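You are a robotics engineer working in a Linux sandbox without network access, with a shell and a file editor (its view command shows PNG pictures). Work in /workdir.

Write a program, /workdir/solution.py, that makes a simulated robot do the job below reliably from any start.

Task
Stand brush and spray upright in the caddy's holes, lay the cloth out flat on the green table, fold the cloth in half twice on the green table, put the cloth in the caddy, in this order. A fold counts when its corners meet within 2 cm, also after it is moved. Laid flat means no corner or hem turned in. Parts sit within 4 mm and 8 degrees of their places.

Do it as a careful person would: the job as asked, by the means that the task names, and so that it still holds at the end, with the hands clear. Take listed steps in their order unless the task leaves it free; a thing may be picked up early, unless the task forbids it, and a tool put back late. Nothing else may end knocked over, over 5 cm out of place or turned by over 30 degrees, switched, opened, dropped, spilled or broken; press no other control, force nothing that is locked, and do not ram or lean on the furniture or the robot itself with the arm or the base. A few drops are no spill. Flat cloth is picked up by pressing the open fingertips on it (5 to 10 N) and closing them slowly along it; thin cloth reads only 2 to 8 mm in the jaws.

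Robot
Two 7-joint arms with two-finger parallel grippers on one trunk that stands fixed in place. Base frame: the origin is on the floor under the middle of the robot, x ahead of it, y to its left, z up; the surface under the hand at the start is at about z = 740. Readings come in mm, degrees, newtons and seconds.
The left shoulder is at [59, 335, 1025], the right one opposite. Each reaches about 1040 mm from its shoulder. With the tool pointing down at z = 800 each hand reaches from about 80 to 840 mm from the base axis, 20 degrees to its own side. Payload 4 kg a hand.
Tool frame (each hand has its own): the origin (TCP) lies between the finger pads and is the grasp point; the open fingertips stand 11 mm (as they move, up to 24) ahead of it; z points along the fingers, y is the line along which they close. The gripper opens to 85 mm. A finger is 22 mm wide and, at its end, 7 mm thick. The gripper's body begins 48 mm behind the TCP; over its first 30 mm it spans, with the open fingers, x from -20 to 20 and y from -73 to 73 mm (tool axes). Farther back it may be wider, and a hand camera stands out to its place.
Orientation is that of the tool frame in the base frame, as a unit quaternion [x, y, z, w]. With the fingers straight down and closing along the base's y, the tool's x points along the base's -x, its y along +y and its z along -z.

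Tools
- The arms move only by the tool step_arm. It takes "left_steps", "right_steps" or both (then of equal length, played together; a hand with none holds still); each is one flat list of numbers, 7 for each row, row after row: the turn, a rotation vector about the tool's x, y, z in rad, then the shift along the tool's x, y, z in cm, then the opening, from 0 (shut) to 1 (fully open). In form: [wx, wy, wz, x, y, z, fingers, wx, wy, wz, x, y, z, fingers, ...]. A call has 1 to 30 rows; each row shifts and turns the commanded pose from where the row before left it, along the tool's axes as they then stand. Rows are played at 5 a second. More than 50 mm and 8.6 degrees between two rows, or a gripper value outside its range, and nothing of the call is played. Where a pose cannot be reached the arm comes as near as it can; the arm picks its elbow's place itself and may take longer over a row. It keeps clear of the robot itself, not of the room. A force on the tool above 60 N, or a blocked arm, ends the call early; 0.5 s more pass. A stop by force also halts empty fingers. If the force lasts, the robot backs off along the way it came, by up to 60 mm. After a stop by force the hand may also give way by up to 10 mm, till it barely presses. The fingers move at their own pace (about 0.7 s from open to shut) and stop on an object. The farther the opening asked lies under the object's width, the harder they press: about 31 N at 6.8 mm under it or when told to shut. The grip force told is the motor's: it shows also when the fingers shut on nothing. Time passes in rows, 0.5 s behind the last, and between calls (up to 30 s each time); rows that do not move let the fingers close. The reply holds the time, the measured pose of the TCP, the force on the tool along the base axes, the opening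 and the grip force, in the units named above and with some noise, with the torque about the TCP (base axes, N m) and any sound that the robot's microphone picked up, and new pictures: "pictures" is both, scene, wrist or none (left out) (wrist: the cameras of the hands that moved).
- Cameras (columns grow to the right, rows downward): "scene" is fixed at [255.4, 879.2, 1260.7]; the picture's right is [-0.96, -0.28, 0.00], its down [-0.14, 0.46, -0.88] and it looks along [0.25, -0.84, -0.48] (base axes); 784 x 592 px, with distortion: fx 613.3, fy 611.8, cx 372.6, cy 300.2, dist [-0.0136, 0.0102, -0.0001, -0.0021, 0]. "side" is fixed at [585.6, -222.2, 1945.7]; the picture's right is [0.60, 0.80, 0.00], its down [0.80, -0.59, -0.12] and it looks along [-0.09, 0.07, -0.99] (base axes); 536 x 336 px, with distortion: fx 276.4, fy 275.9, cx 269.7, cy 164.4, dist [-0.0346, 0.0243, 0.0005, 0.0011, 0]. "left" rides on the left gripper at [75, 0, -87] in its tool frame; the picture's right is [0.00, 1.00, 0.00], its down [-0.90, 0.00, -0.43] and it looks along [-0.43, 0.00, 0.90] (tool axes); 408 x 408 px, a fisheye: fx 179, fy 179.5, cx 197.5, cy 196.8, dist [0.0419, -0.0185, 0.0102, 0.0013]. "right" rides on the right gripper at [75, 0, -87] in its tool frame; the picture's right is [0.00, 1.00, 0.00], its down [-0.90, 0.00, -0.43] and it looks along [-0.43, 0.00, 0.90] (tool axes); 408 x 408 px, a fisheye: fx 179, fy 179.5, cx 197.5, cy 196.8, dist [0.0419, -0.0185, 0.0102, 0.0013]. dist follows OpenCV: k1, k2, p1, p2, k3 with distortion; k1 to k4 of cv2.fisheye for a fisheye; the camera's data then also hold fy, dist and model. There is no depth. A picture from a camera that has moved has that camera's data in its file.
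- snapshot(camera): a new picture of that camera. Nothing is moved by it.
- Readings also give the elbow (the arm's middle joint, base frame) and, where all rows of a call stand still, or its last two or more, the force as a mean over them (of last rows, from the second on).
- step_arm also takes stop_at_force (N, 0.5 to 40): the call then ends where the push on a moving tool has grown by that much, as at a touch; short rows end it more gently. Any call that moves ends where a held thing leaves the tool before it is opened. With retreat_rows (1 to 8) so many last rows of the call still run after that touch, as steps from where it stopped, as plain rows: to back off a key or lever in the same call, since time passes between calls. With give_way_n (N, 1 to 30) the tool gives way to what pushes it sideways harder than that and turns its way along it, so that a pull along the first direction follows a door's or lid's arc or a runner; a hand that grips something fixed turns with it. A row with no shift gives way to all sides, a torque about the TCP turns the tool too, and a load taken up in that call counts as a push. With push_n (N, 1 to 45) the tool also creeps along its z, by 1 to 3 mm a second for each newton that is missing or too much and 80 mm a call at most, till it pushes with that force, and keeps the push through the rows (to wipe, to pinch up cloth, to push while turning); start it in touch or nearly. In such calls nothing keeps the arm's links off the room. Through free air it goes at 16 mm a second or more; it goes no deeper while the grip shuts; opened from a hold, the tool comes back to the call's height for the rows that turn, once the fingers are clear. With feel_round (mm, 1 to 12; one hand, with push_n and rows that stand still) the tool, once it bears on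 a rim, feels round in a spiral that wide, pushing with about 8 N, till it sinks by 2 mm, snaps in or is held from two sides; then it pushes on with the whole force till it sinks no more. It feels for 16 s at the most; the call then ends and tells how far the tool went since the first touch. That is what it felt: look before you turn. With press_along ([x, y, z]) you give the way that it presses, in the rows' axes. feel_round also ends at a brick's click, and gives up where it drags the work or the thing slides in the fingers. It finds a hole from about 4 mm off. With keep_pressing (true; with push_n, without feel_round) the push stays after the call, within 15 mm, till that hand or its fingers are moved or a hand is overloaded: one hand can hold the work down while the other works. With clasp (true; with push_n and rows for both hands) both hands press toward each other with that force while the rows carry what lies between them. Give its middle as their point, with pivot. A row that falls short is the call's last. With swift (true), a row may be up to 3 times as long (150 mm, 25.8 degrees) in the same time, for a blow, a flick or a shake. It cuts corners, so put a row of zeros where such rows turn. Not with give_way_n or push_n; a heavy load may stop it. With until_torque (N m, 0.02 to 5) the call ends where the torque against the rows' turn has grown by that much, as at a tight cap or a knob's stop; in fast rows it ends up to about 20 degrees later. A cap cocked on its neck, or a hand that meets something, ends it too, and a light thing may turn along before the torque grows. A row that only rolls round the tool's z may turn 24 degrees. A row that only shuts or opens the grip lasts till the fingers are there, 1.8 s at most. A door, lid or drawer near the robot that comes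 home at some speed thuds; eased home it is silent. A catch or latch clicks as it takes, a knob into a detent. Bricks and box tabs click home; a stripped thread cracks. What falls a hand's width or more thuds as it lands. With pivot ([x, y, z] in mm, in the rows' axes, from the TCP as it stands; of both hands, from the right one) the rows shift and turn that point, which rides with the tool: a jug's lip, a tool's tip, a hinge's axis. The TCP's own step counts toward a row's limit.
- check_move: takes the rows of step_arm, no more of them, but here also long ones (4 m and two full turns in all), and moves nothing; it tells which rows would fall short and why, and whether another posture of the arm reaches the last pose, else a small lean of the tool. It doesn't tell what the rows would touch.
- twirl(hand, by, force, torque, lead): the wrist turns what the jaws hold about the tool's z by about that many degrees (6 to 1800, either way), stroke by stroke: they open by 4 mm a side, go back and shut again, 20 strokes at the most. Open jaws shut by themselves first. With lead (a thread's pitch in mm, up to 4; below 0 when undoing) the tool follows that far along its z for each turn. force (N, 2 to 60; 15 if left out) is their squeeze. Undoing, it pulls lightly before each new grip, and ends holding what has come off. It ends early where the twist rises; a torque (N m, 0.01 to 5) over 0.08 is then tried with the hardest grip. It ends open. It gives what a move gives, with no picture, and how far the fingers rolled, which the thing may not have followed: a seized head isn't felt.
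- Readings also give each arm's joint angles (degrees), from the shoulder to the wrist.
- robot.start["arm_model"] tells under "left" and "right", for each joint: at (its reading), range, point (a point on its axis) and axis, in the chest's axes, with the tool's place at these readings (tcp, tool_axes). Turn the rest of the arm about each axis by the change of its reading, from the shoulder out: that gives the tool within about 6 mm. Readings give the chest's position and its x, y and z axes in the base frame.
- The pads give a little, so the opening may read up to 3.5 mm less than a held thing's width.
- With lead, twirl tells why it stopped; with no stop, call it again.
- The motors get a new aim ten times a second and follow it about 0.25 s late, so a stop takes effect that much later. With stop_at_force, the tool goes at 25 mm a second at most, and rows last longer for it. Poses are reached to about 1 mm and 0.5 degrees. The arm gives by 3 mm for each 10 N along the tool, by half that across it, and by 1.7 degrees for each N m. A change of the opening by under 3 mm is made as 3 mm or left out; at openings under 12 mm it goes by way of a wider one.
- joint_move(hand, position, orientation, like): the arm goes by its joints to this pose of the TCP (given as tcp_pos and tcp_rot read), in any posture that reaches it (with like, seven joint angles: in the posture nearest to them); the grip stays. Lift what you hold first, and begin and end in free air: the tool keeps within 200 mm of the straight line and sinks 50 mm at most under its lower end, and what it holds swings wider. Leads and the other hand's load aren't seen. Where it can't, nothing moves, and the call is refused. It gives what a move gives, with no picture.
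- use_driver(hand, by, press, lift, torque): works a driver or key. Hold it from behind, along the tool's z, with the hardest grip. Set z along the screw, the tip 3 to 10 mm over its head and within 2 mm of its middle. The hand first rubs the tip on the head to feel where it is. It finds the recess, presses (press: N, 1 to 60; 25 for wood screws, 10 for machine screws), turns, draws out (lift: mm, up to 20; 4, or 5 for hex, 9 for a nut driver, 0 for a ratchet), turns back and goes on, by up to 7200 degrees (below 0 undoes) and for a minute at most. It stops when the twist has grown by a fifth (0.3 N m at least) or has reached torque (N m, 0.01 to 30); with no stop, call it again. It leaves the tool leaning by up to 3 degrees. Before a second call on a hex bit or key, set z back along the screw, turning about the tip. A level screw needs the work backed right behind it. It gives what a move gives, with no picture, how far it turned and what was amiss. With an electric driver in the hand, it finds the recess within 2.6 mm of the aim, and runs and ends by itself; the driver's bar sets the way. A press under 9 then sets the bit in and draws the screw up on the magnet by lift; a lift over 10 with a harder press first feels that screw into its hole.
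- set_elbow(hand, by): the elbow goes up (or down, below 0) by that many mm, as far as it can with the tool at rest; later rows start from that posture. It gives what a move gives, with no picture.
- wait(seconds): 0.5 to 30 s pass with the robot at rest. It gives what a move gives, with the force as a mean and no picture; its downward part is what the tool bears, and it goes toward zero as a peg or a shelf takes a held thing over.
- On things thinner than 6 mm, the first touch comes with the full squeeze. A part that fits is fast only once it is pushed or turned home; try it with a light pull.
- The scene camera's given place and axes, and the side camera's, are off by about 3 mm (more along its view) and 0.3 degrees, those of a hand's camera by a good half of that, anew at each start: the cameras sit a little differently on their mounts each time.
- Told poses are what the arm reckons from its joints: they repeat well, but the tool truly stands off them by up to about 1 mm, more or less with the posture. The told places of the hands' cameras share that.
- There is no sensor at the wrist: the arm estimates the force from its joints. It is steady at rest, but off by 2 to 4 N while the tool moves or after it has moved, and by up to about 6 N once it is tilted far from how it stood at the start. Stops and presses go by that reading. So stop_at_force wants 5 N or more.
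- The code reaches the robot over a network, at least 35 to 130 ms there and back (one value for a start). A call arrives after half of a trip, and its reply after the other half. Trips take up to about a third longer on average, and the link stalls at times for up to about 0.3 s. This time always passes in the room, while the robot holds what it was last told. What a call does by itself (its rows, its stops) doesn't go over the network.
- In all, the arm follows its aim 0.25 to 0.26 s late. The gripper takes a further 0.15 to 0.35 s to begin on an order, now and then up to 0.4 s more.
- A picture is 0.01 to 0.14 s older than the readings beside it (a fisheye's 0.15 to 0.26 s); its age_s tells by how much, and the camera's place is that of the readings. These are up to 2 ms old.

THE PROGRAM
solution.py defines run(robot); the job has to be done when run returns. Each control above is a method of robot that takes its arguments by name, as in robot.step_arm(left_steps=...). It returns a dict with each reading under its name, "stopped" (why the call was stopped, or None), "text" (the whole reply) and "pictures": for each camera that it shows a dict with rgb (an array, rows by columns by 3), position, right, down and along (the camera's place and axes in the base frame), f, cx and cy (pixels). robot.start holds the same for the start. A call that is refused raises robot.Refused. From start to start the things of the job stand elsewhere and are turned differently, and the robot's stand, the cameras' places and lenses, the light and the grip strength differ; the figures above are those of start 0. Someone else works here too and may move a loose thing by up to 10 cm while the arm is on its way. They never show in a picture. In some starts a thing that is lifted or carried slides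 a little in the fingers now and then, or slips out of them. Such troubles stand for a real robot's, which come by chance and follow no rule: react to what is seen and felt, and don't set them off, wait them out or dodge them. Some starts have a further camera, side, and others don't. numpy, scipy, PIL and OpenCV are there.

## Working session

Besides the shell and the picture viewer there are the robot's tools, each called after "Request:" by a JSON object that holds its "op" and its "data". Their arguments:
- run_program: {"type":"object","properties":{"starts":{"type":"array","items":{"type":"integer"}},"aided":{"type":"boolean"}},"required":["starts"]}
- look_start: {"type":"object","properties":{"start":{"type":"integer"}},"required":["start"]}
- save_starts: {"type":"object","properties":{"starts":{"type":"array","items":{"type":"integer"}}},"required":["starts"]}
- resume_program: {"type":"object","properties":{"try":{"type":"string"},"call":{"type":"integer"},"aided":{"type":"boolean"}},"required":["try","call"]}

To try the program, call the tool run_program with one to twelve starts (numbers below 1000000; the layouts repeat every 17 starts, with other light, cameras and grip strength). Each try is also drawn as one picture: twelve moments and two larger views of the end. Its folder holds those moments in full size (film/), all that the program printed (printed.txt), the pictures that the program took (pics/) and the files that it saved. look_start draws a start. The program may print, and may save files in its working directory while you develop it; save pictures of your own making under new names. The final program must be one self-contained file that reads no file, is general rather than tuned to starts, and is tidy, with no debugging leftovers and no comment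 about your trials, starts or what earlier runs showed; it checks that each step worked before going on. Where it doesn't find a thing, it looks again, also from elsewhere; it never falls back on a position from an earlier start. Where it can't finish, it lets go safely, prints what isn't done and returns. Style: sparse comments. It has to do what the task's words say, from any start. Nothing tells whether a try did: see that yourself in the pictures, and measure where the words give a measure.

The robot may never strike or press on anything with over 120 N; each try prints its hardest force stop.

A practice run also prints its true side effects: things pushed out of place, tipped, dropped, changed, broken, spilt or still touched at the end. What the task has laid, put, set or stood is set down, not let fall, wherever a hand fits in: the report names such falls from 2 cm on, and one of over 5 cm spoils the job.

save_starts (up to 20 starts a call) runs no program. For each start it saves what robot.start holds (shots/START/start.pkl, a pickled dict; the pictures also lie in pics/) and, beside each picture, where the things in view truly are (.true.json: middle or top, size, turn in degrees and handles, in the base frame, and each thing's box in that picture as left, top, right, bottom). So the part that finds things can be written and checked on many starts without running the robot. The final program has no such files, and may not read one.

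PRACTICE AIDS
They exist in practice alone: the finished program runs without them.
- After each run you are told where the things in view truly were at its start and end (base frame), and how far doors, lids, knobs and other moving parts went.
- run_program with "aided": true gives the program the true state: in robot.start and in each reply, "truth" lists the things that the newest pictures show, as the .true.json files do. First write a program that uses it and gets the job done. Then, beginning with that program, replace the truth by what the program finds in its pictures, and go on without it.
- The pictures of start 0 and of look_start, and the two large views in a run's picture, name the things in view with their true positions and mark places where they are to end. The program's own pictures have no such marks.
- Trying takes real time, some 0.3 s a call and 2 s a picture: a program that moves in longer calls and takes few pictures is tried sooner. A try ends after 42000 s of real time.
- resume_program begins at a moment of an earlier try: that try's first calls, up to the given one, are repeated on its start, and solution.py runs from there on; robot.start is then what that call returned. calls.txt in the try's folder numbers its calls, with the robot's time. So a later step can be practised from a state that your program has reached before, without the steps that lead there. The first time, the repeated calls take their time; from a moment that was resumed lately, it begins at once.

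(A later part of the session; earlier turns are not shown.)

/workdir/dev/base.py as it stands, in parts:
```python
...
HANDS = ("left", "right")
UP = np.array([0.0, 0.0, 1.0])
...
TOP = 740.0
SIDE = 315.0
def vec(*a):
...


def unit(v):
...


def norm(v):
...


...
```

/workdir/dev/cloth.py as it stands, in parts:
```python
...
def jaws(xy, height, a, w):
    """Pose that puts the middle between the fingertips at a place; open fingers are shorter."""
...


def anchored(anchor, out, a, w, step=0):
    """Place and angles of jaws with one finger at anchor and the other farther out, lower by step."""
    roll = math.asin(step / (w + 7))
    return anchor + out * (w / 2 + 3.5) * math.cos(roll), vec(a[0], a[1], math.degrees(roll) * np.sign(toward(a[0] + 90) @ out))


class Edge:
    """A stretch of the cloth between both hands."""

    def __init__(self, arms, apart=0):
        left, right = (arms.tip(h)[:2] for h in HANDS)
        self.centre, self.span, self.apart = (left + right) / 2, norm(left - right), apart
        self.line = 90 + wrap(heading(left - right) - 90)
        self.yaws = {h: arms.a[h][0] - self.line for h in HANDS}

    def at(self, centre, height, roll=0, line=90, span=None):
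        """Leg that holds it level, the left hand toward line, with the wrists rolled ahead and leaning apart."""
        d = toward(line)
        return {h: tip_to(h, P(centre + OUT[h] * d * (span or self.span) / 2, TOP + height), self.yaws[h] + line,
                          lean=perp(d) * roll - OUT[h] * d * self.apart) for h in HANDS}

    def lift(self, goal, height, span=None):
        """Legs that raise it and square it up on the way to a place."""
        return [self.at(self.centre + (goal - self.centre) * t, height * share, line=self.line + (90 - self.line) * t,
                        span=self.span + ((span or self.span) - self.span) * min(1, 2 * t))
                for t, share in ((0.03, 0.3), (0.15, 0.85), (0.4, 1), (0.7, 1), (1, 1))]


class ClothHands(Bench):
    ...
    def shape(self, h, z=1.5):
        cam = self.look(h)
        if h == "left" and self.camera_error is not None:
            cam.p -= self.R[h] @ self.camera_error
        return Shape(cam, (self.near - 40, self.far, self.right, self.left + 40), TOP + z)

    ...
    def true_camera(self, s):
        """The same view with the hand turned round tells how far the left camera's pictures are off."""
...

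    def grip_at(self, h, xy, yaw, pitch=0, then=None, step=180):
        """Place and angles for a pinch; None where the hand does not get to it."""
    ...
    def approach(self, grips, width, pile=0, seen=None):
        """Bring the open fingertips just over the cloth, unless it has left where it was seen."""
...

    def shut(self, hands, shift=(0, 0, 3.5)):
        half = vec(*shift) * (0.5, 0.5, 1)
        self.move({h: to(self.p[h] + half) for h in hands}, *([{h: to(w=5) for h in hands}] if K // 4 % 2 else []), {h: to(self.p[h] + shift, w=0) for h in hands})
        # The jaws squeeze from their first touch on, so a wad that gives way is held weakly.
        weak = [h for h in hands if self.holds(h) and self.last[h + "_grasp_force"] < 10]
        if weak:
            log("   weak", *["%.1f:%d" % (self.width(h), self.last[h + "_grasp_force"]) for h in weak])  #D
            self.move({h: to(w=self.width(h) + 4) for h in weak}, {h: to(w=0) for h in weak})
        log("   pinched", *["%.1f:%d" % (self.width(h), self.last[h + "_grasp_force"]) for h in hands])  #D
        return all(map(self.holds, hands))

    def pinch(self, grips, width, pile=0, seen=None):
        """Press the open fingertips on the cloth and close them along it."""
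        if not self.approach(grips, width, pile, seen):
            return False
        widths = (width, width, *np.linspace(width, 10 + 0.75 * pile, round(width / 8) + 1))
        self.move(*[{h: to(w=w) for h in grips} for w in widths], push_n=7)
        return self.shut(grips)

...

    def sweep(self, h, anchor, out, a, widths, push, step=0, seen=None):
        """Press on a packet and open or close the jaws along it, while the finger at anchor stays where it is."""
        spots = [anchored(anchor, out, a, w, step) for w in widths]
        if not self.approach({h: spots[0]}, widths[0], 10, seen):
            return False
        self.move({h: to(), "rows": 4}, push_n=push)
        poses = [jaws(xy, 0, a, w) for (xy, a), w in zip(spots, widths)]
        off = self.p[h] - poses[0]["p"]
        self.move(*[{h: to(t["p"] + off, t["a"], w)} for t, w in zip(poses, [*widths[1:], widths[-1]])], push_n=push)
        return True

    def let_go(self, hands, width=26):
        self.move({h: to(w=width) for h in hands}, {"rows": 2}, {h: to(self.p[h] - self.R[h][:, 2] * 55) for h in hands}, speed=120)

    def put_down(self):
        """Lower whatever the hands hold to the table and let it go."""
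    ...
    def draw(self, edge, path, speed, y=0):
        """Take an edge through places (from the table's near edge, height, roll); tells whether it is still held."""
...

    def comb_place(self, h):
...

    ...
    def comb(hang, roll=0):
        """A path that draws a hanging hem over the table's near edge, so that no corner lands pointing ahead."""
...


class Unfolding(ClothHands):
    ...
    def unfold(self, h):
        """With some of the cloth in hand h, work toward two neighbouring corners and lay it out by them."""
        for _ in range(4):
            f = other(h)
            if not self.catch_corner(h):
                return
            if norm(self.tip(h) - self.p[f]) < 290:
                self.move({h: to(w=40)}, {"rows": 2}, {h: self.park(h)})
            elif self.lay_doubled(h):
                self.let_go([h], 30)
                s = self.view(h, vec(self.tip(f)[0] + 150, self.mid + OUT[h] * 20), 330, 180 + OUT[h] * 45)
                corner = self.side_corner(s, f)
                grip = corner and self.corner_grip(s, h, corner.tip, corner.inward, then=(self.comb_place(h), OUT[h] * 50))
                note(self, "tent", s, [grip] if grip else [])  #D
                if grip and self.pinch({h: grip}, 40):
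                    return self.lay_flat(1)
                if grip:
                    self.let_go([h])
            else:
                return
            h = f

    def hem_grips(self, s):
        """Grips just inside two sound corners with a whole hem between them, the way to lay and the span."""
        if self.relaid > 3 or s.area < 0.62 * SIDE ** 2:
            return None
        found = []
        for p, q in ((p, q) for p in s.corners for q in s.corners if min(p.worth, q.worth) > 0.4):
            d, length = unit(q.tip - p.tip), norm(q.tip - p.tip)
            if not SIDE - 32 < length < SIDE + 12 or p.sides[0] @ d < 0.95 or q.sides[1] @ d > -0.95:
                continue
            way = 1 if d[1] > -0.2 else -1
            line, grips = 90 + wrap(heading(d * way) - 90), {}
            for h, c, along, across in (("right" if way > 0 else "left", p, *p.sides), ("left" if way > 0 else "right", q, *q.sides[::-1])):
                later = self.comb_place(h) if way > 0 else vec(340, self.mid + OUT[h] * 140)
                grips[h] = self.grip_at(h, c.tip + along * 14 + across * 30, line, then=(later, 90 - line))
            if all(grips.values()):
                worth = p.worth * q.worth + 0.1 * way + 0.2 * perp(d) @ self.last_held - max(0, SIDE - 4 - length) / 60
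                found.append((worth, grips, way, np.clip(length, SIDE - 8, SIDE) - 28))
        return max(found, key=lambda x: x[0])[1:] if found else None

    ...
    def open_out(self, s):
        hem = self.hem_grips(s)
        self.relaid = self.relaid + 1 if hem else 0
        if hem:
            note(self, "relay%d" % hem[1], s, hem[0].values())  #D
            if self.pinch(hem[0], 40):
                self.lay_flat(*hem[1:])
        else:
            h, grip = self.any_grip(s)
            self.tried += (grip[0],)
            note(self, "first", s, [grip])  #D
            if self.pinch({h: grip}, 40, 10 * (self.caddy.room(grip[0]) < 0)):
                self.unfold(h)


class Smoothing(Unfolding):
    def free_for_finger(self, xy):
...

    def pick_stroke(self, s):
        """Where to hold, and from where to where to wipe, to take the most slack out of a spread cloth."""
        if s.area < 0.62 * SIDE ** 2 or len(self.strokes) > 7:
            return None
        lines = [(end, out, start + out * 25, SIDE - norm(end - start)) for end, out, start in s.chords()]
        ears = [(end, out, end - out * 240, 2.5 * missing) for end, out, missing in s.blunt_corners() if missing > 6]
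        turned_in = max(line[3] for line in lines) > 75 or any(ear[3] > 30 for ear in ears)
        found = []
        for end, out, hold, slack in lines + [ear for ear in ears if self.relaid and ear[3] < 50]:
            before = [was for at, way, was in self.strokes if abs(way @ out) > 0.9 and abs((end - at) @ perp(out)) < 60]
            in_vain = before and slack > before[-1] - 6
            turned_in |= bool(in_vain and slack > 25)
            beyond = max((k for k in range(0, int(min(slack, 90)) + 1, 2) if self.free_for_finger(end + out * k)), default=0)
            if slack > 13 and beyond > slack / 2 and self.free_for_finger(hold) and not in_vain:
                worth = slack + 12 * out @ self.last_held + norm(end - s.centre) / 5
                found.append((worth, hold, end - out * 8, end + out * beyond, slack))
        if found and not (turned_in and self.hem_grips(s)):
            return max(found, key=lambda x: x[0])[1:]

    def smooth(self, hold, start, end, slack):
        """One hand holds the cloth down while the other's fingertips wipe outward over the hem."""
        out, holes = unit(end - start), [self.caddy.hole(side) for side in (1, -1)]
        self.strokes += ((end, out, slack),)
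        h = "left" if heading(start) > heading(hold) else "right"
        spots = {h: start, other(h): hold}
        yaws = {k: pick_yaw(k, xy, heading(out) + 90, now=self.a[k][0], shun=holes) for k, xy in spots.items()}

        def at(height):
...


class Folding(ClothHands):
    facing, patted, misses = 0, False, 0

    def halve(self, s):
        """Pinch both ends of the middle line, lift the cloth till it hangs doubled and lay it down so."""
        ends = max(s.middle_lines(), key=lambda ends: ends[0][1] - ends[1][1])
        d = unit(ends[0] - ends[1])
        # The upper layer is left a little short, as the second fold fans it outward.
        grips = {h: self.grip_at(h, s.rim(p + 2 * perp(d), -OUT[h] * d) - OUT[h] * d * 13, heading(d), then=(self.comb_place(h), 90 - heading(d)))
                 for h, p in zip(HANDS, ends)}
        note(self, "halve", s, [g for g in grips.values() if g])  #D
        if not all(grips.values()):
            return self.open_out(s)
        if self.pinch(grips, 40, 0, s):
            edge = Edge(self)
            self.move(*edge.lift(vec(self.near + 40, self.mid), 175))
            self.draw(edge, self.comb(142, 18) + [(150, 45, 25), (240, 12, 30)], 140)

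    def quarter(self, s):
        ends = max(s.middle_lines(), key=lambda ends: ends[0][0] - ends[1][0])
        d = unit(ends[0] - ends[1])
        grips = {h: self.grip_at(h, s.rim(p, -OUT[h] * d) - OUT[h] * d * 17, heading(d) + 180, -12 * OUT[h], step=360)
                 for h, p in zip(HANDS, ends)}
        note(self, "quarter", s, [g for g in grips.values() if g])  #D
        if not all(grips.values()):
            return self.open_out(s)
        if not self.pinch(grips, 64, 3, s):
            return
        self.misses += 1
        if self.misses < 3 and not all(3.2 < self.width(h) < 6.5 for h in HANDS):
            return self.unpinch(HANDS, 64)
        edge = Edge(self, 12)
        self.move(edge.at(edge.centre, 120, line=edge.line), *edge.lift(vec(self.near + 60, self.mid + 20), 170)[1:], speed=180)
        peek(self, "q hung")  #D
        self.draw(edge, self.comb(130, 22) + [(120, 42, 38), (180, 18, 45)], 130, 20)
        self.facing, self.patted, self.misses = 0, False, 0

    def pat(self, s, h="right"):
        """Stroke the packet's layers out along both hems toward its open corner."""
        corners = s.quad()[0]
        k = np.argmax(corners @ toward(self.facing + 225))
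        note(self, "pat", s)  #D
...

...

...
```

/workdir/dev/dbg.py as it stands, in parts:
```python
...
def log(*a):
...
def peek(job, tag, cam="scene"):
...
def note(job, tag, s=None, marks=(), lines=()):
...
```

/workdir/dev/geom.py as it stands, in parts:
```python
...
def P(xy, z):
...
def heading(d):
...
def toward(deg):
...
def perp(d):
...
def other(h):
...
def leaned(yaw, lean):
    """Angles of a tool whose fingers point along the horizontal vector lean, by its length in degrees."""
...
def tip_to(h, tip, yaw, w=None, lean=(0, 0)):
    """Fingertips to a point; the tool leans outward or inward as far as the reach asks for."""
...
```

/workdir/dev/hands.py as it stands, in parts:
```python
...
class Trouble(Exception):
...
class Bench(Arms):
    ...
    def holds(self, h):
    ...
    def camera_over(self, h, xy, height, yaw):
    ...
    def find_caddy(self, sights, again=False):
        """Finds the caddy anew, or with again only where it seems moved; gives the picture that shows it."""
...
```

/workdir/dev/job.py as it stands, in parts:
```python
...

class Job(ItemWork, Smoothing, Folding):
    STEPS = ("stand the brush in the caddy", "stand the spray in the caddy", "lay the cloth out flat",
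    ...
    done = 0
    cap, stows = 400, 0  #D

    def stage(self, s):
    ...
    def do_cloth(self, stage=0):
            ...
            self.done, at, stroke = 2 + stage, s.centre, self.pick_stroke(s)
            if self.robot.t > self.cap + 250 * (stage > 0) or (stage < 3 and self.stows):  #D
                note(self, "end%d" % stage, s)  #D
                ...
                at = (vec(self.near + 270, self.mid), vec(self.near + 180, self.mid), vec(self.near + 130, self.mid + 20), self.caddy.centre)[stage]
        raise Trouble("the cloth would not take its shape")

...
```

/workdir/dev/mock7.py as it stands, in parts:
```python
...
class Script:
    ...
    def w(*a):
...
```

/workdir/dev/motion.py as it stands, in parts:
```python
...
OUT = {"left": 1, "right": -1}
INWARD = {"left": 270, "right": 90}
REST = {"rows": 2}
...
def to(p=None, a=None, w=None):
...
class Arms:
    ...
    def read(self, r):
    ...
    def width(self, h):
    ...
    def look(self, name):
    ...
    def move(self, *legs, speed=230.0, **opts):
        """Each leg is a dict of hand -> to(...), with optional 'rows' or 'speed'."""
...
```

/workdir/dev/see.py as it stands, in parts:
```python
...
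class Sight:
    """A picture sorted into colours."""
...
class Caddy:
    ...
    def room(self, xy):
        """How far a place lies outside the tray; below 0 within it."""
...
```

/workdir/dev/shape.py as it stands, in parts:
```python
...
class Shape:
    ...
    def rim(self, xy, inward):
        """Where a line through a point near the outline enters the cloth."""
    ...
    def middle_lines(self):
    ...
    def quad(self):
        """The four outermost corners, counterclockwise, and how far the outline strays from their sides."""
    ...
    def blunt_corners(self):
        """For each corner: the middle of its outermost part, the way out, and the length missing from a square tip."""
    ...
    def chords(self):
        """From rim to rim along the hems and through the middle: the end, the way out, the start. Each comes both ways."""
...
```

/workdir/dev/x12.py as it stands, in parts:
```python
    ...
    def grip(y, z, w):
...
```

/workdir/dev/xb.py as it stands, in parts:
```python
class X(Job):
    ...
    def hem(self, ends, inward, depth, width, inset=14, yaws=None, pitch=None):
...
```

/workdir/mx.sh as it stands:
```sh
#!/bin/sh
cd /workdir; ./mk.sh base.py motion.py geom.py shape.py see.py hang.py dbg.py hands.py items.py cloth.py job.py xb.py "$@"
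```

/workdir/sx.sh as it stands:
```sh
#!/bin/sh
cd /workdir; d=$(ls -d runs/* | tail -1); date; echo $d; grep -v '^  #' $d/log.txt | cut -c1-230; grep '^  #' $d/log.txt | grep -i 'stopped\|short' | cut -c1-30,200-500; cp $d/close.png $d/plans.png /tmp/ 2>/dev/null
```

Request:
{"op": "resume_program", "data": {"try": "031_start76", "call": 120, "aided": true}}

```text
start 76: the program ran to its end; ended at 299 s after 25 calls; force stops 0; side effects: none; picture: runs/036_start76/film.png
truly, at the start (base frame, mm): dusting brush middle [641.0, -310.0, 797.0], turned 104.0 degrees; screen spray middle [573.0, -242.0, 796.0], turned 64.0 degrees; cloth middle [437.0, 295.0, 757.0], its own corners [[518.0, 209.0, 742.0], [454.0, 243.0, 741.0], [328.0, 385.0, 741.0], [485.0, 253.0, 759.0]], 22% lying open; green table top [535.0, -40.0, 740.0], turned -90.0 degrees; caddy top [345.0, -330.0, 744.0], turned -90.0 degrees; spam tile middle [500.0, -798.0, 811.0], turned -90.0 degrees; fake review tile middle [425.0, -829.0, 789.0], turned -90.0 degrees; complaint tile middle [500.0, -860.0, 811.0], turned -90.0 degrees; spam tile middle [425.0, -891.0, 789.0], turned -90.0 degrees; fake review tile middle [500.0, -922.0, 811.0], turned -90.0 degrees; complaint tile middle [425.0, -953.0, 789.0], turned -90.0 degrees; spam tile middle [500.0, -984.0, 811.0], turned -90.0 degrees; caddy middle [370.0, -330.0, 757.0], turned -90.0 degrees; leaflet middle [714.0, -885.0, 873.0], turned -90.0 degrees
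truly, at the end (base frame, mm): dusting brush middle [477.0, -287.0, 801.0], turned 101.0 degrees; screen spray middle [474.0, -367.0, 800.0], turned 77.0 degrees; cloth middle [340.0, -303.0, 748.0], its own corners [[270.0, -386.0, 753.0], [278.0, -378.0, 745.0], [259.0, -374.0, 745.0], [254.0, -368.0, 745.0]], 27% lying open; green table top [535.0, -40.0, 740.0], turned -90.0 degrees; caddy top [343.0, -323.0, 744.0], turned -91.0 degrees; caddy middle [368.0, -324.0, 757.0], turned -91.0 degrees
```

```bash
cd /workdir; ./sx.sh; grep '^  #' runs/036_start76/log.txt | cut -c1-200
```

```text
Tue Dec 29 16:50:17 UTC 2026
runs/036_start76
-- frame [231.2 -64. ] [-100.    -2.3] [ -3.4 -99.9]
-- start t 0 gap 31 top 761.00 at [234.8 -50.5 742.5] [(-5, 14, 7), (-13, 2, 1), (6, -4, 1), (12, -12, 1)]
-- pressed 2.90
-- dragged t 276.00 gap 31 top 757.00 at [349.8 276.2 742.5] [(-5, 13, 7), (-13, 1, 1), (6, -4, 1), (13, -11, 1)]
-- width 3.50 21.30
-- shut t 281.30 gap 30 top 762.00 at [350.  276.8 742.8] [(-6, 12, 8), (-13, 2, 1), (6, -3, 1), (13, -10, 1)]
-- hung t 284.20 gap 28 top 951.00 at [362.2 265.2 791. ] [(2, 18, 51), (-9, -4, 48), (2, -6, 49), (4, -9, 56)]
-- laid t 292.30 gap 26 top 780.00 at [ 269.2 -385.2  747. ] [(-5, 10, 13), (-13, 1, 5), (6, -2, 5), (11, -8, 5)]
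-- released t 295.30 gap 26 top 763.00 at [ 265.2 -376.5  747. ] [(-5, 10, 13), (-13, 1, 5), (6, -2, 5), (11, -8, 5)]
-- PLAN tray t 299.30 open 0.27 top 763.00 [[270, -386, 753], [278, -378, 745], [259, -374, 745], [254, -368, 745]]
   stage? area 0.261 stray 7.8 skew 6.8 whole True [157.6 157.6 162.9 166.4] gaps [ 8. 14. 18. 19. 25. 26.] open 0.27
  #3 t=265.4  | l [284.9, 36.6, 952.3] F[-0.3, -0.4, 0.2] w36.5 g0.0 j[76, 15, 29, 109, -9, 58, -42] | r [342.5, -462.1, 1057.0] F[1.1, 1.1, -0.9] w25.6 g0.1 j[-3, 0, 23, 104, 0, 75, 26]
  #4 t=269.1  | l [315.8, 49.5, 772.6] F[0.4, -0.6, -0.8] w0.0 g17.6 j[61, 36, 19, 120, -25, 28, -22] | r [300.4, -559.7, 1070.4] F[2.1, 1.7, -0.2] w25.6 g0.0 j[-13, 3, 34, 99, -2, 78, -44]
  #5 t=270.4 {'push_n': 5} | l [316.4, 48.8, 766.9] F[-0.5, -1.0, 3.4] w0.0 g17.0 j[61, 37, 18, 120, -25, 27, -22]
  #6 t=274.6 {'push_n': 5} | l [428.9, 378.0, 766.8] F[-1.4, -0.2, 5.8] w0.0 g17.1 j[-1, 36, 10, 121, -14, 24, 22]
  #7 t=276.0  | l [428.4, 378.6, 814.9] F[-1.2, 0.7, -0.6] w0.0 g17.5 j[2, 30, 13, 119, -12, 32, 19]
  #10 t=279.8  | l [430.0, 423.5, 750.0] F[-0.7, -0.4, -2.5] w44.0 g0.1 j[-51, 69, -10, 87, -32, 76, 66]
  #12 t=281.3  | l [430.5, 426.3, 755.5] F[-0.6, -0.8, -0.4] w3.5 g21.3 j[-51, 69, -10, 86, -32, 77, 66]
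  #15 t=284.2  | l [429.9, 287.5, 951.1] F[0.4, -0.7, -0.6] w3.2 g20.8 j[-14, 17, -5, 109, -21, 59, 20]
  #18 t=289.1  | l [344.0, -442.9, 942.1] F[0.3, -0.1, -1.5] w3.2 g20.6 j[62, 54, -4, 53, -22, 39, -50]
  #19 t=292.3  | l [345.1, -240.7, 778.2] F[0.0, -0.7, -1.7] w3.2 g20.8 j[30, 57, -36, 102, -21, -4, -22]
  #22 t=295.3  | l [345.0, -205.1, 820.1] F[-0.6, 0.5, -1.5] w26.4 g0.0 j[25, 51, -38, 107, -21, -1, -22]
  #24 t=299.3  | l [398.2, 329.3, 1041.0] F[0.1, -1.5, -0.5] w26.4 g0.1 j[16, 5, 17, 103, -2, 73, -58] | r [269.6, -329.9, 1072.2] F[0.2, 0.6, -0.3] w85.1 g0.1 j[12, -14, 9, 113, 3, 81, -4]
```

View /tmp/plans.png

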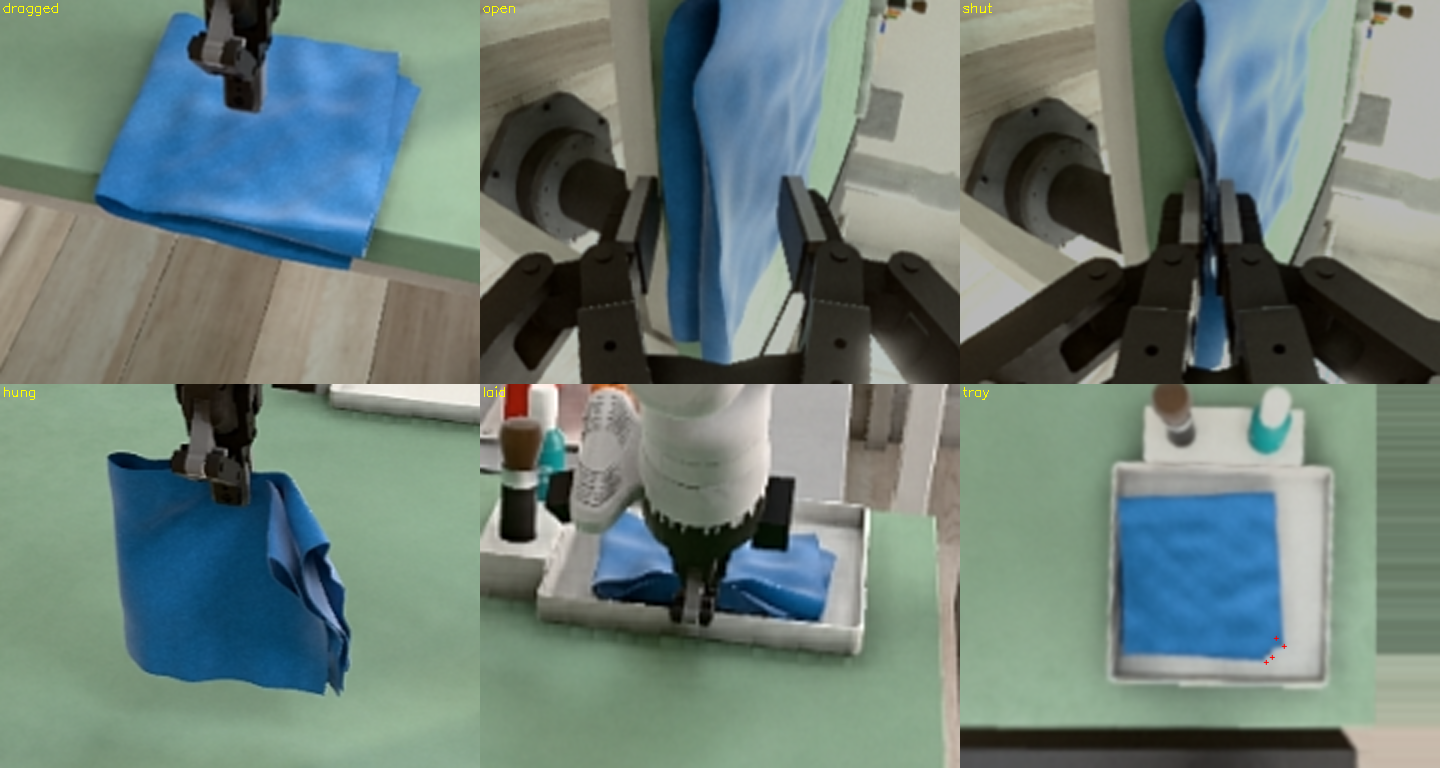

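```bash
cd /workdir; cat crop.py; R=runs/031_start; python3 crop.py /tmp/a.png 4 380 ${R}68/07_wipe.png ${R}68/13_first.png ${R}68/21_relay1.png ${R}71/09_wipe.png ${R}71/16_first.png ${R}71/18_tent.png ${R}71/20_tent.png ${R}74/09_wipe.png ${R}74/14_relay1.png ${R}72/13_relay-1.png ${R}73/06_wipe.png ${R}73/10_wipe.png; grep -h '^table' runs/031_start*/log.txt | cut -c1-150
```

```text
import sys, cv2, numpy as np
# usage: crop.py out cols size files...   crops plan views around the cloth
out, cols, S = sys.argv[1], int(sys.argv[2]), int(sys.argv[3])
ims=[]
for f in sys.argv[4:]:
    im=cv2.imread(f); g=im[...,::-1].astype(np.float32); s=g.sum(-1)+30
    b=(np.minimum((g[...,2]-g[...,1])/s,(g[...,2]-g[...,0])/s-0.04)>0.05).astype(np.uint8)
    n,l,st,c=cv2.connectedComponentsWithStats(b)
    if n>1:
        k=1+np.argmax(st[1:,4]); x,y=st[k,0]+st[k,2]//2, st[k,1]+st[k,3]//2
    else: x,y=im.shape[1]//2,im.shape[0]//2
    im=cv2.copyMakeBorder(im,250,250,250,250,0)[y+15:y+485,x+15:x+485]
    im=cv2.resize(im,(S,S),interpolation=cv2.INTER_AREA)
    cv2.putText(im,f.split('start')[-1][:-4],(3,12),0,0.42,(0,0,255),1); ims.append(im)
while len(ims)%cols: ims.append(np.zeros_like(ims[0]))
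cv2.imwrite(out,np.vstack([np.hstack(ims[i:i+cols]) for i in range(0,len(ims),cols)]))
print(len(ims))
12
table (184, 880, -534, 350) caddy [ 347.2 -380.2] 0.38 {1: np.float64(12.0), -1: np.float64(16.5)} true [535.0, -90.0, 740.0] [370.0, -380.0, 757.0]
table (184, 884, -434, 454) caddy [ 345.  -282.5] 0.00 {1: np.float64(11.5), -1: np.float64(16.0)} true [535.0, 10.0, 740.0] [370.0, -280.0, 757.0]
table (236, 928, -534, 350) caddy [ 397. -381.] 0.00 {1: np.float64(11.5), -1: np.float64(16.5)} true [585.0, -90.0, 740.0] [420.0, -380.0, 757.0]
table (184, 880, -486, 402) caddy [ 348. -330.] 0.00 {1: np.float64(11.5), -1: np.float64(16.0)} true [535.0, -40.0, 740.0] [370.0, -330.0, 757.0]
table (240, 936, -434, 446) caddy [ 398.  -282.5] 0.00 {1: np.float64(12.0), -1: np.float64(16.0)} true [585.0, 10.0, 740.0] [420.0, -280.0, 757.0]
table (184, 880, -482, 406) caddy [ 343.5 -328.2] 0.00 {1: np.float64(11.0), -1: np.float64(15.5)} true [535.0, -40.0, 740.0] [370.0, -330.0, 757.0]
table (236, 932, -490, 398) caddy [ 399.2 -334. ] 0.00 {1: np.float64(12.0), -1: np.float64(16.0)} true [585.0, -40.0, 740.0] [420.0, -330.0, 757.0]
table (236, 936, -490, 402) caddy [ 396.2 -334. ] 0.00 {1: np.float64(11.5), -1: np.float64(16.5)} true [585.0, -40.0, 740.0] [420.0, -330.0, 757.0]
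table (184, 884, -586, 298) caddy [ 345.8 -431.5] 0.38 {1: np.float64(12.0), -1: np.float64(17.0)} true [535.0, -140.0, 740.0] [370.0, -430.0, 757.0]
table (184, 880, -486, 398) caddy [ 345.  -334.5] 0.00 {1: np.float64(11.5), -1: np.float64(16.5)} true [535.0, -40.0, 740.0] [370.0, -330.0, 757.0]
table (236, 928, -486, 402) caddy [ 395.5 -331.5] 0.00 {1: np.float64(11.0), -1: np.float64(16.0)} true [585.0, -40.0, 740.0] [420.0, -330.0, 757.0]
table (188, 880, -486, 402) caddy [ 346.  -330.8] 0.00 {1: np.float64(11.5), -1: np.float64(16.5)} true [535.0, -40.0, 740.0] [370.0, -330.0, 757.0]
```

View /tmp/a.png

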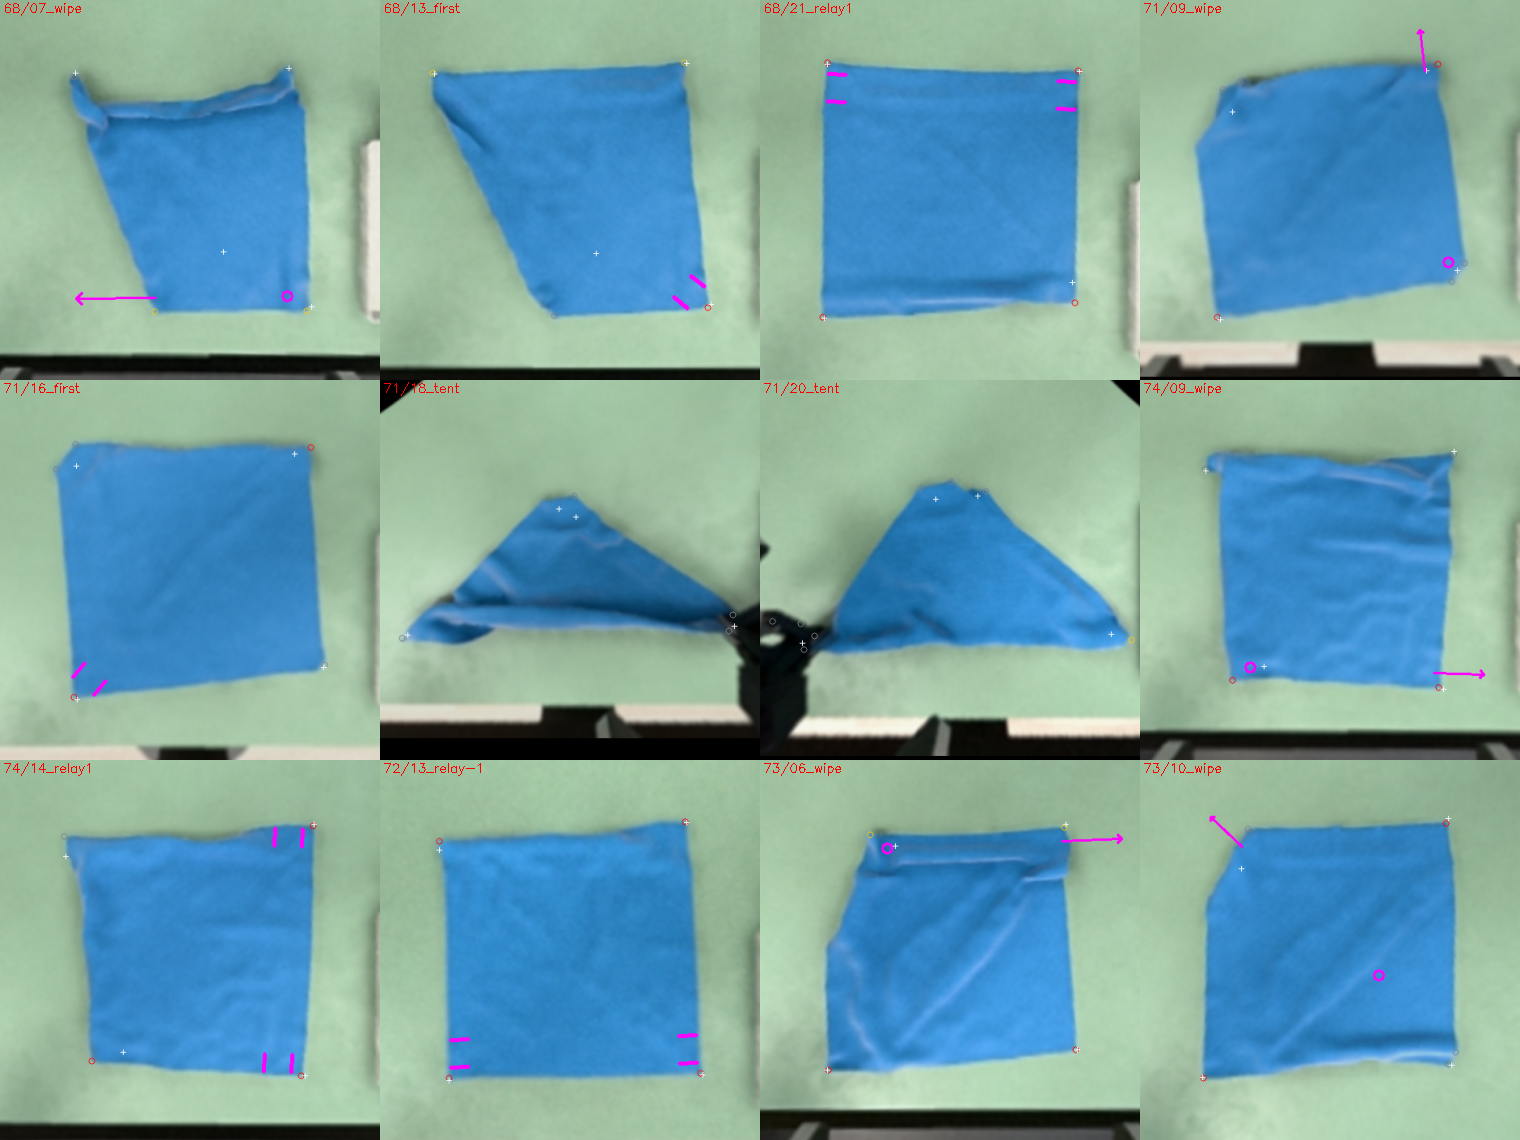

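```bash
cd /workdir/dev; mkdir -p old/r036; cp *.py old/r036/; python3 - <<'EOF'
import re
s=open('cloth.py').read()
# drop anchored / sweep
a=s.index('def anchored('); b=s.index('class Edge:')
s=s[:a]+s[b:]
a=s.index('    def sweep('); b=s.index('    def let_go(')
s=s[:a]+s[b:]
s=s.replace("self.right, self.left + 40), TOP + z)","self.right, self.left + 70), TOP + z)")
a=s.index('    def shut('); b=s.index('        # The jaws squeeze')
s=s[:a]+'''    def shut(self, hands):
        self.move({h: to(w=5) for h in hands}, {h: to(w=0) for h in hands})
'''+s[b:]
a=s.index('    def pinch('); b=s.index('    def let_go(')
s=s[:a]+'''    def press(self, grips, widths, push):
        """Press the fingertips on the cloth and close or open them along it."""
        under = {h: self.p[h] - jaws(xy, 0, a, self.w[h])["p"] for h, (xy, a) in grips.items()}
        steps = [self.w[h] for h in grips][:1] * 4 + list(np.linspace(*widths, round(np.ptp(widths) / 7) + 1))[1:]
        self.move(*[{h: to(jaws(xy, 0, a, w)["p"] + under[h], a, w) for h, (xy, a) in grips.items()} for w in steps], push_n=push)

    def pinch(self, grips, widths=(40, 10), pile=0, seen=None, push=7):
        if not self.approach(grips, widths[0], pile, seen):
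            return False
        self.press(grips, widths, push)
        self.move({h: to(self.p[h] + UP * 3.5) for h in grips})
        return self.shut(grips)

'''+s[b:]
s=s.replace("self.pinch({h: grip}, 40):","self.pinch({h: grip}):").replace("self.pinch(hem[0], 40):","self.pinch(hem[0]):")
s=s.replace("self.pinch({h: grip}, 40, 10 * (self.caddy.room(grip[0]) < 0))","self.pinch({h: grip}, pile=10 * (self.caddy.room(grip[0]) < 0))")
s=s.replace("min(p.worth, q.worth) > 0.4","min(p.worth, q.worth) > 0.25")
a=s.index('    def pick_stroke('); b=s.index('    def smooth(')
s=s[:a]+'''    def wiped_in_vain(self, end, out, slack):
        before = [was for at, way, was in self.strokes if way @ out > 0.9 and abs((end - at) @ perp(out)) < 60]
        return bool(before) and slack > before[-1] - 6

    def pick_stroke(self, s):
        """Where to hold, and from where to where to wipe, to take the most slack out of a spread cloth."""
        if s.area < 0.62 * SIDE ** 2 or len(self.strokes) > 9:
            return None
        lines = [(end, out, start + out * 25, SIDE - norm(end - start)) for end, out, start in s.chords()]
        most, blunt = max(line[3] for line in lines), max(missing for *_, missing in s.blunt_corners())
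        turned_in = most > 75 or blunt > 12 or any(slack > 25 and self.wiped_in_vain(end, out, slack) for end, out, _, slack in lines)
        if turned_in and self.hem_grips(s):
            return None
        if most < 20 and not turned_in and K % 2:
            lines += [(end - out * 8, out, start + out * 40, 7 + skew) for end, out, start, skew in s.short_diagonals()]
        found = []
        for end, out, hold, slack in lines:
            beyond = max((k for k in range(0, int(min(slack, 90)) + 1, 2) if self.free_for_finger(end + out * k)), default=0)
            hopeless = self.wiped_in_vain(end, out, slack) or (not 18 < slack < 40 and self.wiped_in_vain(end, -out, slack))
            if slack > (28 if turned_in else 13) and beyond > slack / 2 and self.free_for_finger(hold) and not hopeless:
                worth = slack + 12 * out @ self.last_held + norm(end - s.centre) / 5
                found.append((worth, hold, end - out * 8, end + out * beyond, slack))
        return max(found, key=lambda x: x[0], default=[0])[1:]

'''+s[b:]
a=s.index('class Folding(')
s=s[:a]+'''class Folding(ClothHands):
    misses = 0

    def halve(self, s):
        """Pinch both ends of the middle line, lift the cloth till it hangs doubled and lay it down so."""
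        ends = max(s.middle_lines(), key=lambda ends: ends[0][1] - ends[1][1])
        d = unit(ends[0] - ends[1])
        grips = {h: self.grip_at(h, s.rim(p, -OUT[h] * d) - OUT[h] * d * 13, heading(d), then=(self.comb_place(h), 90 - heading(d)))
                 for h, p in zip(HANDS, ends)}
        note(self, "halve", s, [g for g in grips.values() if g])  #D
        if not all(grips.values()):
            return self.open_out(s)
        if self.pinch(grips, (46, (15, 10)[(K + K // 2) % 2]), 0, s):
            edge = Edge(self)
            span = edge.span + (K // 2 % 2) * np.clip(SIDE - 28 - edge.span, 0, 10)
            log("   span %.1f %.1f" % (edge.span, span))  #D
            self.move(*edge.lift(vec(self.near + 40, self.mid), 175, span))
            edge.span = span
            peek(self, "h hung")  #D
            self.draw(edge, self.comb(142, 18) + [(150, 45, 25), (240, 12, 30)], 140)

    def quarter(self, s):
        ends = max(s.middle_lines(), key=lambda ends: ends[0][0] - ends[1][0])
        d = unit(ends[0] - ends[1])
        beside = perp(d) * (0, 5, -5)[self.misses % 3]
        grips = {h: self.grip_at(h, s.rim(p + beside, -OUT[h] * d) - OUT[h] * d * 17, heading(d) + 180, -12 * OUT[h], step=360)
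                 for h, p in zip(HANDS, ends)}
        note(self, "quarter", s, [g for g in grips.values() if g])  #D
        if not all(grips.values()):
            return self.open_out(s)
        log("   grips", grips)  #D
        if not self.pinch(grips, (79, (20, 12)[(K + K // 2) % 2]), 3, s, 9):
            return
        self.misses += 1
        if self.misses < 3 and not all(2.8 < self.width(h) < 6.5 for h in HANDS):
            return self.press(grips, (5, 82), 5)
        edge = Edge(self, 12)
        self.move(edge.at(edge.centre, 120, line=edge.line), *edge.lift(vec(self.near + 60, self.mid + 20), 170)[1:], speed=180)
        peek(self, "q hung")  #D
        self.draw(edge, self.comb(130, 22) + [(120, 42, 38), (175, 20, 45), (220, 18, 45)], 130, 20)
        self.misses = 0

    def close_up(self, s):
        corners = s.quad()[0]
        corner = corners[np.argmax(corners @ toward(225))]
        for off in (0, 50):  #D
            self.move({"left": self.camera_over("left", corner + toward(45) * (12 - off), 150, 45)}, REST)
            self.look("left")
            log("   closeup", self.robot.n, self.robot.cloth["own_corners"], "corner", corner)  #D


class Stowing(ClothHands):
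    def slide_out(self, s, edge, h="left"):
        """Slide the packet till its first fold stands out over the table's left edge."""
        fold, back = max(s.middle_lines(), key=lambda ends: ends[0][1] - ends[1][1])
        d = unit(fold - back)
        if not self.approach({h: (s.rim(fold, -d) - d * 52, vec(heading(d) + 90, 0, 0))}, 0, 6, s):
            return False
        self.move({h: to(), "rows": 3}, push_n=5)
        self.move({h: to(P(edge - (0, 20), self.p[h][2]), (180, 0, 0))}, push_n=5, speed=100)
        self.move({h: to(self.p[h] + UP * 50)})
        return True

    def take_overhang(self, edge, h="left"):
        a = leaned(180, toward(270) * 62)

        def at(out, height, w):
            return {h: jaws(edge + (0, out), height, a, w)}
        aside = to(P((300, self.caddy.centre[1] - 230), TOP + 330), (INWARD[other(h)], 0, 0), 85)
        self.move({**at(60, 70, 44), other(h): aside}, at(52, 14, 44), {**at(8, 0, 44), "speed": 100}, at(8, 2, 20), at(8, 3, 12))
        if self.shut([h]) and self.width(h) > 2.7:
            return True
        self.move(at(8, 2, 36), {"rows": 2}, at(60, 14, 36), at(60, 110, 36))
        return False

    def stow(self, s, h="left"):
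        """Take the packet by its faces at the table's edge, and lay it into the tray from the right wall on."""
        def over(xy, height, lean, yaw=0):
            return {h: tip_to(h, P(xy, TOP + height), yaw + 180, lean=toward(yaw - 90) * lean)}
        edge = vec(430, self.left)
        note(self, "stow", s)  #D
        if not (self.slide_out(s, edge) and self.take_overhang(edge)):
            return edge - (0, 50)
        self.move(over(edge - (0, 12), 60, 45), over(edge - (0, 70), 150, 25), over(edge - (0, 120), 190, 20), speed=150)
        self.move(over(self.caddy.at(0, 200), 190, 30))
        self.find_caddy([Sight(self.look(other(h)))], again=True)
        path = ((-128, 185, 40), (-126, 160, 40), (-88, 149, 38), (-40, 128, 36), (5, 90, 36), (40, 48, 38), (58, 22, 40))
        if self.holds(h):
            self.move(*[over(self.caddy.at(0, left), *pose, self.caddy.yaw) for left, *pose in path], speed=140)
        return self.caddy.centre
'''
open('cloth.py','w').write(s)

s=open('shape.py').read()
s+='''
    def short_diagonals(self):
        """Both ways along the shorter diagonal: the end, the way out, the start and how much shorter it is."""
        c = self.quad()[0]
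        found = [(c[k], unit(c[k] - c[k - 2]), c[k - 2], norm(c[k - 1] - c[k - 3]) - norm(c[k] - c[k - 2])) for k in range(4)]
        return [line for line in found if line[3] > 0]
'''
open('shape.py','w').write(s)

s=open('job.py').read()
s=s.replace("class Job(ItemWork, Smoothing, Folding):","class Job(ItemWork, Smoothing, Folding, Stowing):")
s=s.replace("    cap, stows = 400, 0  #D\n","    cap, redo = 640, 380  #D\n")
a=s.index("            if self.robot.t > self.cap"); b=s.index('        raise Trouble("the cloth would not')
s=s[:a]+'''            if self.robot.t > self.cap + 130 * (stage > 0) and stage < 4:  #D
                note(self, "end%d" % stage, s)  #D
                raise Trouble("cap")  #D
            if stage == 3:  #D
                note(self, "packet", s)  #D
                self.close_up(s)  #D
                stage *= self.robot.t > self.redo  #D
            if stroke:
                note(self, "wipe", s, lines=[stroke[:3]])  #D
                log("   stroke", "%d@%d" % (stroke[3], heading(stroke[2] - stroke[1])))  #D
                self.smooth(*stroke)
                stage = 0
            elif stage == 1 and self.camera_error is None and at[1] > -100:
                self.true_camera(s)
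            elif stage == 4:
                note(self, "end4", s)  #D
                return
            elif stage == 3:
                at = self.stow(s)
            else:
                (self.open_out, self.halve, self.quarter)[stage](s)
                at = vec(self.near + (270, 180, 170)[stage], self.mid)
            self.put_down()
'''+s[b:]
open('job.py','w').write(s)
EOF
cat mock7.py; cd ..; ./mk.sh base.py motion.py geom.py shape.py see.py hang.py dbg.py hands.py items.py cloth.py job.py
```

```text
import sys,os
os.makedirs('/tmp/mk_start0',exist_ok=True); os.chdir('/tmp/mk_start0')
if os.path.exists('log.txt'): os.remove('log.txt')
exec(open('/workdir/solution.py').read())
sys.path.insert(0,'/workdir/dev'); import mock, json, glob
k=int(sys.argv[1]); variant=sys.argv[2]; K=int(sys.argv[3]) if len(sys.argv)>3 else 0
TT={t['name']:t for f in glob.glob(f'/workdir/shots/{k}/pics/*.true.json') for t in json.load(open(f))['things']}
tb=TT['green table']['top']
BLUE=(55,120,200)
def sq(c,a,b,turn=0):
    d=toward(turn); return [P(vec(*c)+d*i*a/2+perp(d)*j*b/2,741.5) for i,j in ((1,1),(-1,1),(-1,-1),(1,-1))]
class Script:
    n=0; st=0; k=0
    def held(s,m,h): return 4.0
    def polys(s,m,cam):
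        hi=[h for h in HANDS if m.w[h]==0 and m.p[h][2]>1200]
        if hi:
            t=m.p[hi[0]]+24*m.R[hi[0]][:,2]; return [([t,t+vec(60,0,-250),t+vec(0,0,-400),t+vec(-60,0,-250)],BLUE)]
        if any(m.w[h]==0 for h in HANDS) and s.st==0:
            x=max(345,job.near+60); return [([vec(x,job.mid+200,741),vec(x+210,job.mid+10,741),vec(x,job.mid-180,741)],BLUE)]
        mid=job.mid; N=job.near
        c=vec(N+210,mid) if variant!='n' else vec(max(325,N+85)+150,mid)
        turn={'a':8,'r':-12,'s':0,'n':5}[variant]
        if s.st==0: return [(sq((430,200 if variant!='r' else -60),150,120,20),BLUE)]
        if s.st==1 and s.k<4: return [(sq(c,280,315,turn) if variant!='s' else sq(c,315,280,turn),BLUE)]
        return [([None,sq((N+250 if variant!='n' else 520,mid),314,314,2),sq((N+170,mid),155,315),sq((N+110,mid+20),156,156),sq(job.caddy.centre,155,155)][s.st],BLUE)]
sc=Script(); rb=Spy(mock.Mock(k,Cam,sc)); rb.cloth=None; rb.learn=lambda r:None
def jm(hand,position,orientation,like):
    log('JOINT MOVE',hand,np.round(rb._r.arm[hand].q)); a=rb._r.arm[hand]; a.q=np.array(like,float); rb._r.R[hand]=Rot.from_quat(orientation).as_matrix(); a.go(rb._r.p[hand],rb._r.R[hand]); return rb._r.reply()
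rb._r.joint_move=jm
job=Job(rb); job.stowed=False
job.near,job.far,job.right,job.left=tb[0]-345,tb[0]+345,tb[1]-440,tb[1]+440
job.caddy=Caddy(tb[0]-190,tb[1]-290,0); job.mid=max(0,job.caddy.centre[1]+107.5+215)
job.find_caddy=lambda s,again=False:True
job.move({"left": job.camera_over("left", vec(500, 200), 470, 270),"right": job.camera_over("right", vec(530, -320), 470, 90)})
def after(name,f):
    g=getattr(job,name)
    def w(*a):
        r=g(*a); f(); return r
    setattr(job,name,w)
def setst(n):
    def f(): sc.st=n; sc.k+=(n==1)
    return f
after('open_out',setst(1)); after('smooth',setst(1)); after('halve',setst(2)); after('quarter',setst(3)); after('stow',setst(4))
job.cap=1e9; job.last_held=vec(1,0)
job.do_cloth()
print('table',tb,'t',rb.t)
for l in open('log.txt'):
    if 'MOCK' in l: print('   ',l.split('|')[0][:14],l[l.index('MOCK'):].strip())
    elif l.startswith('==') or 'JOINT' in l or 'moved' in l: print(l.split()[2] if l.startswith('==') else l.strip(),end=' ')
print()
ok
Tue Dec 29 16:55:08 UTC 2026
```

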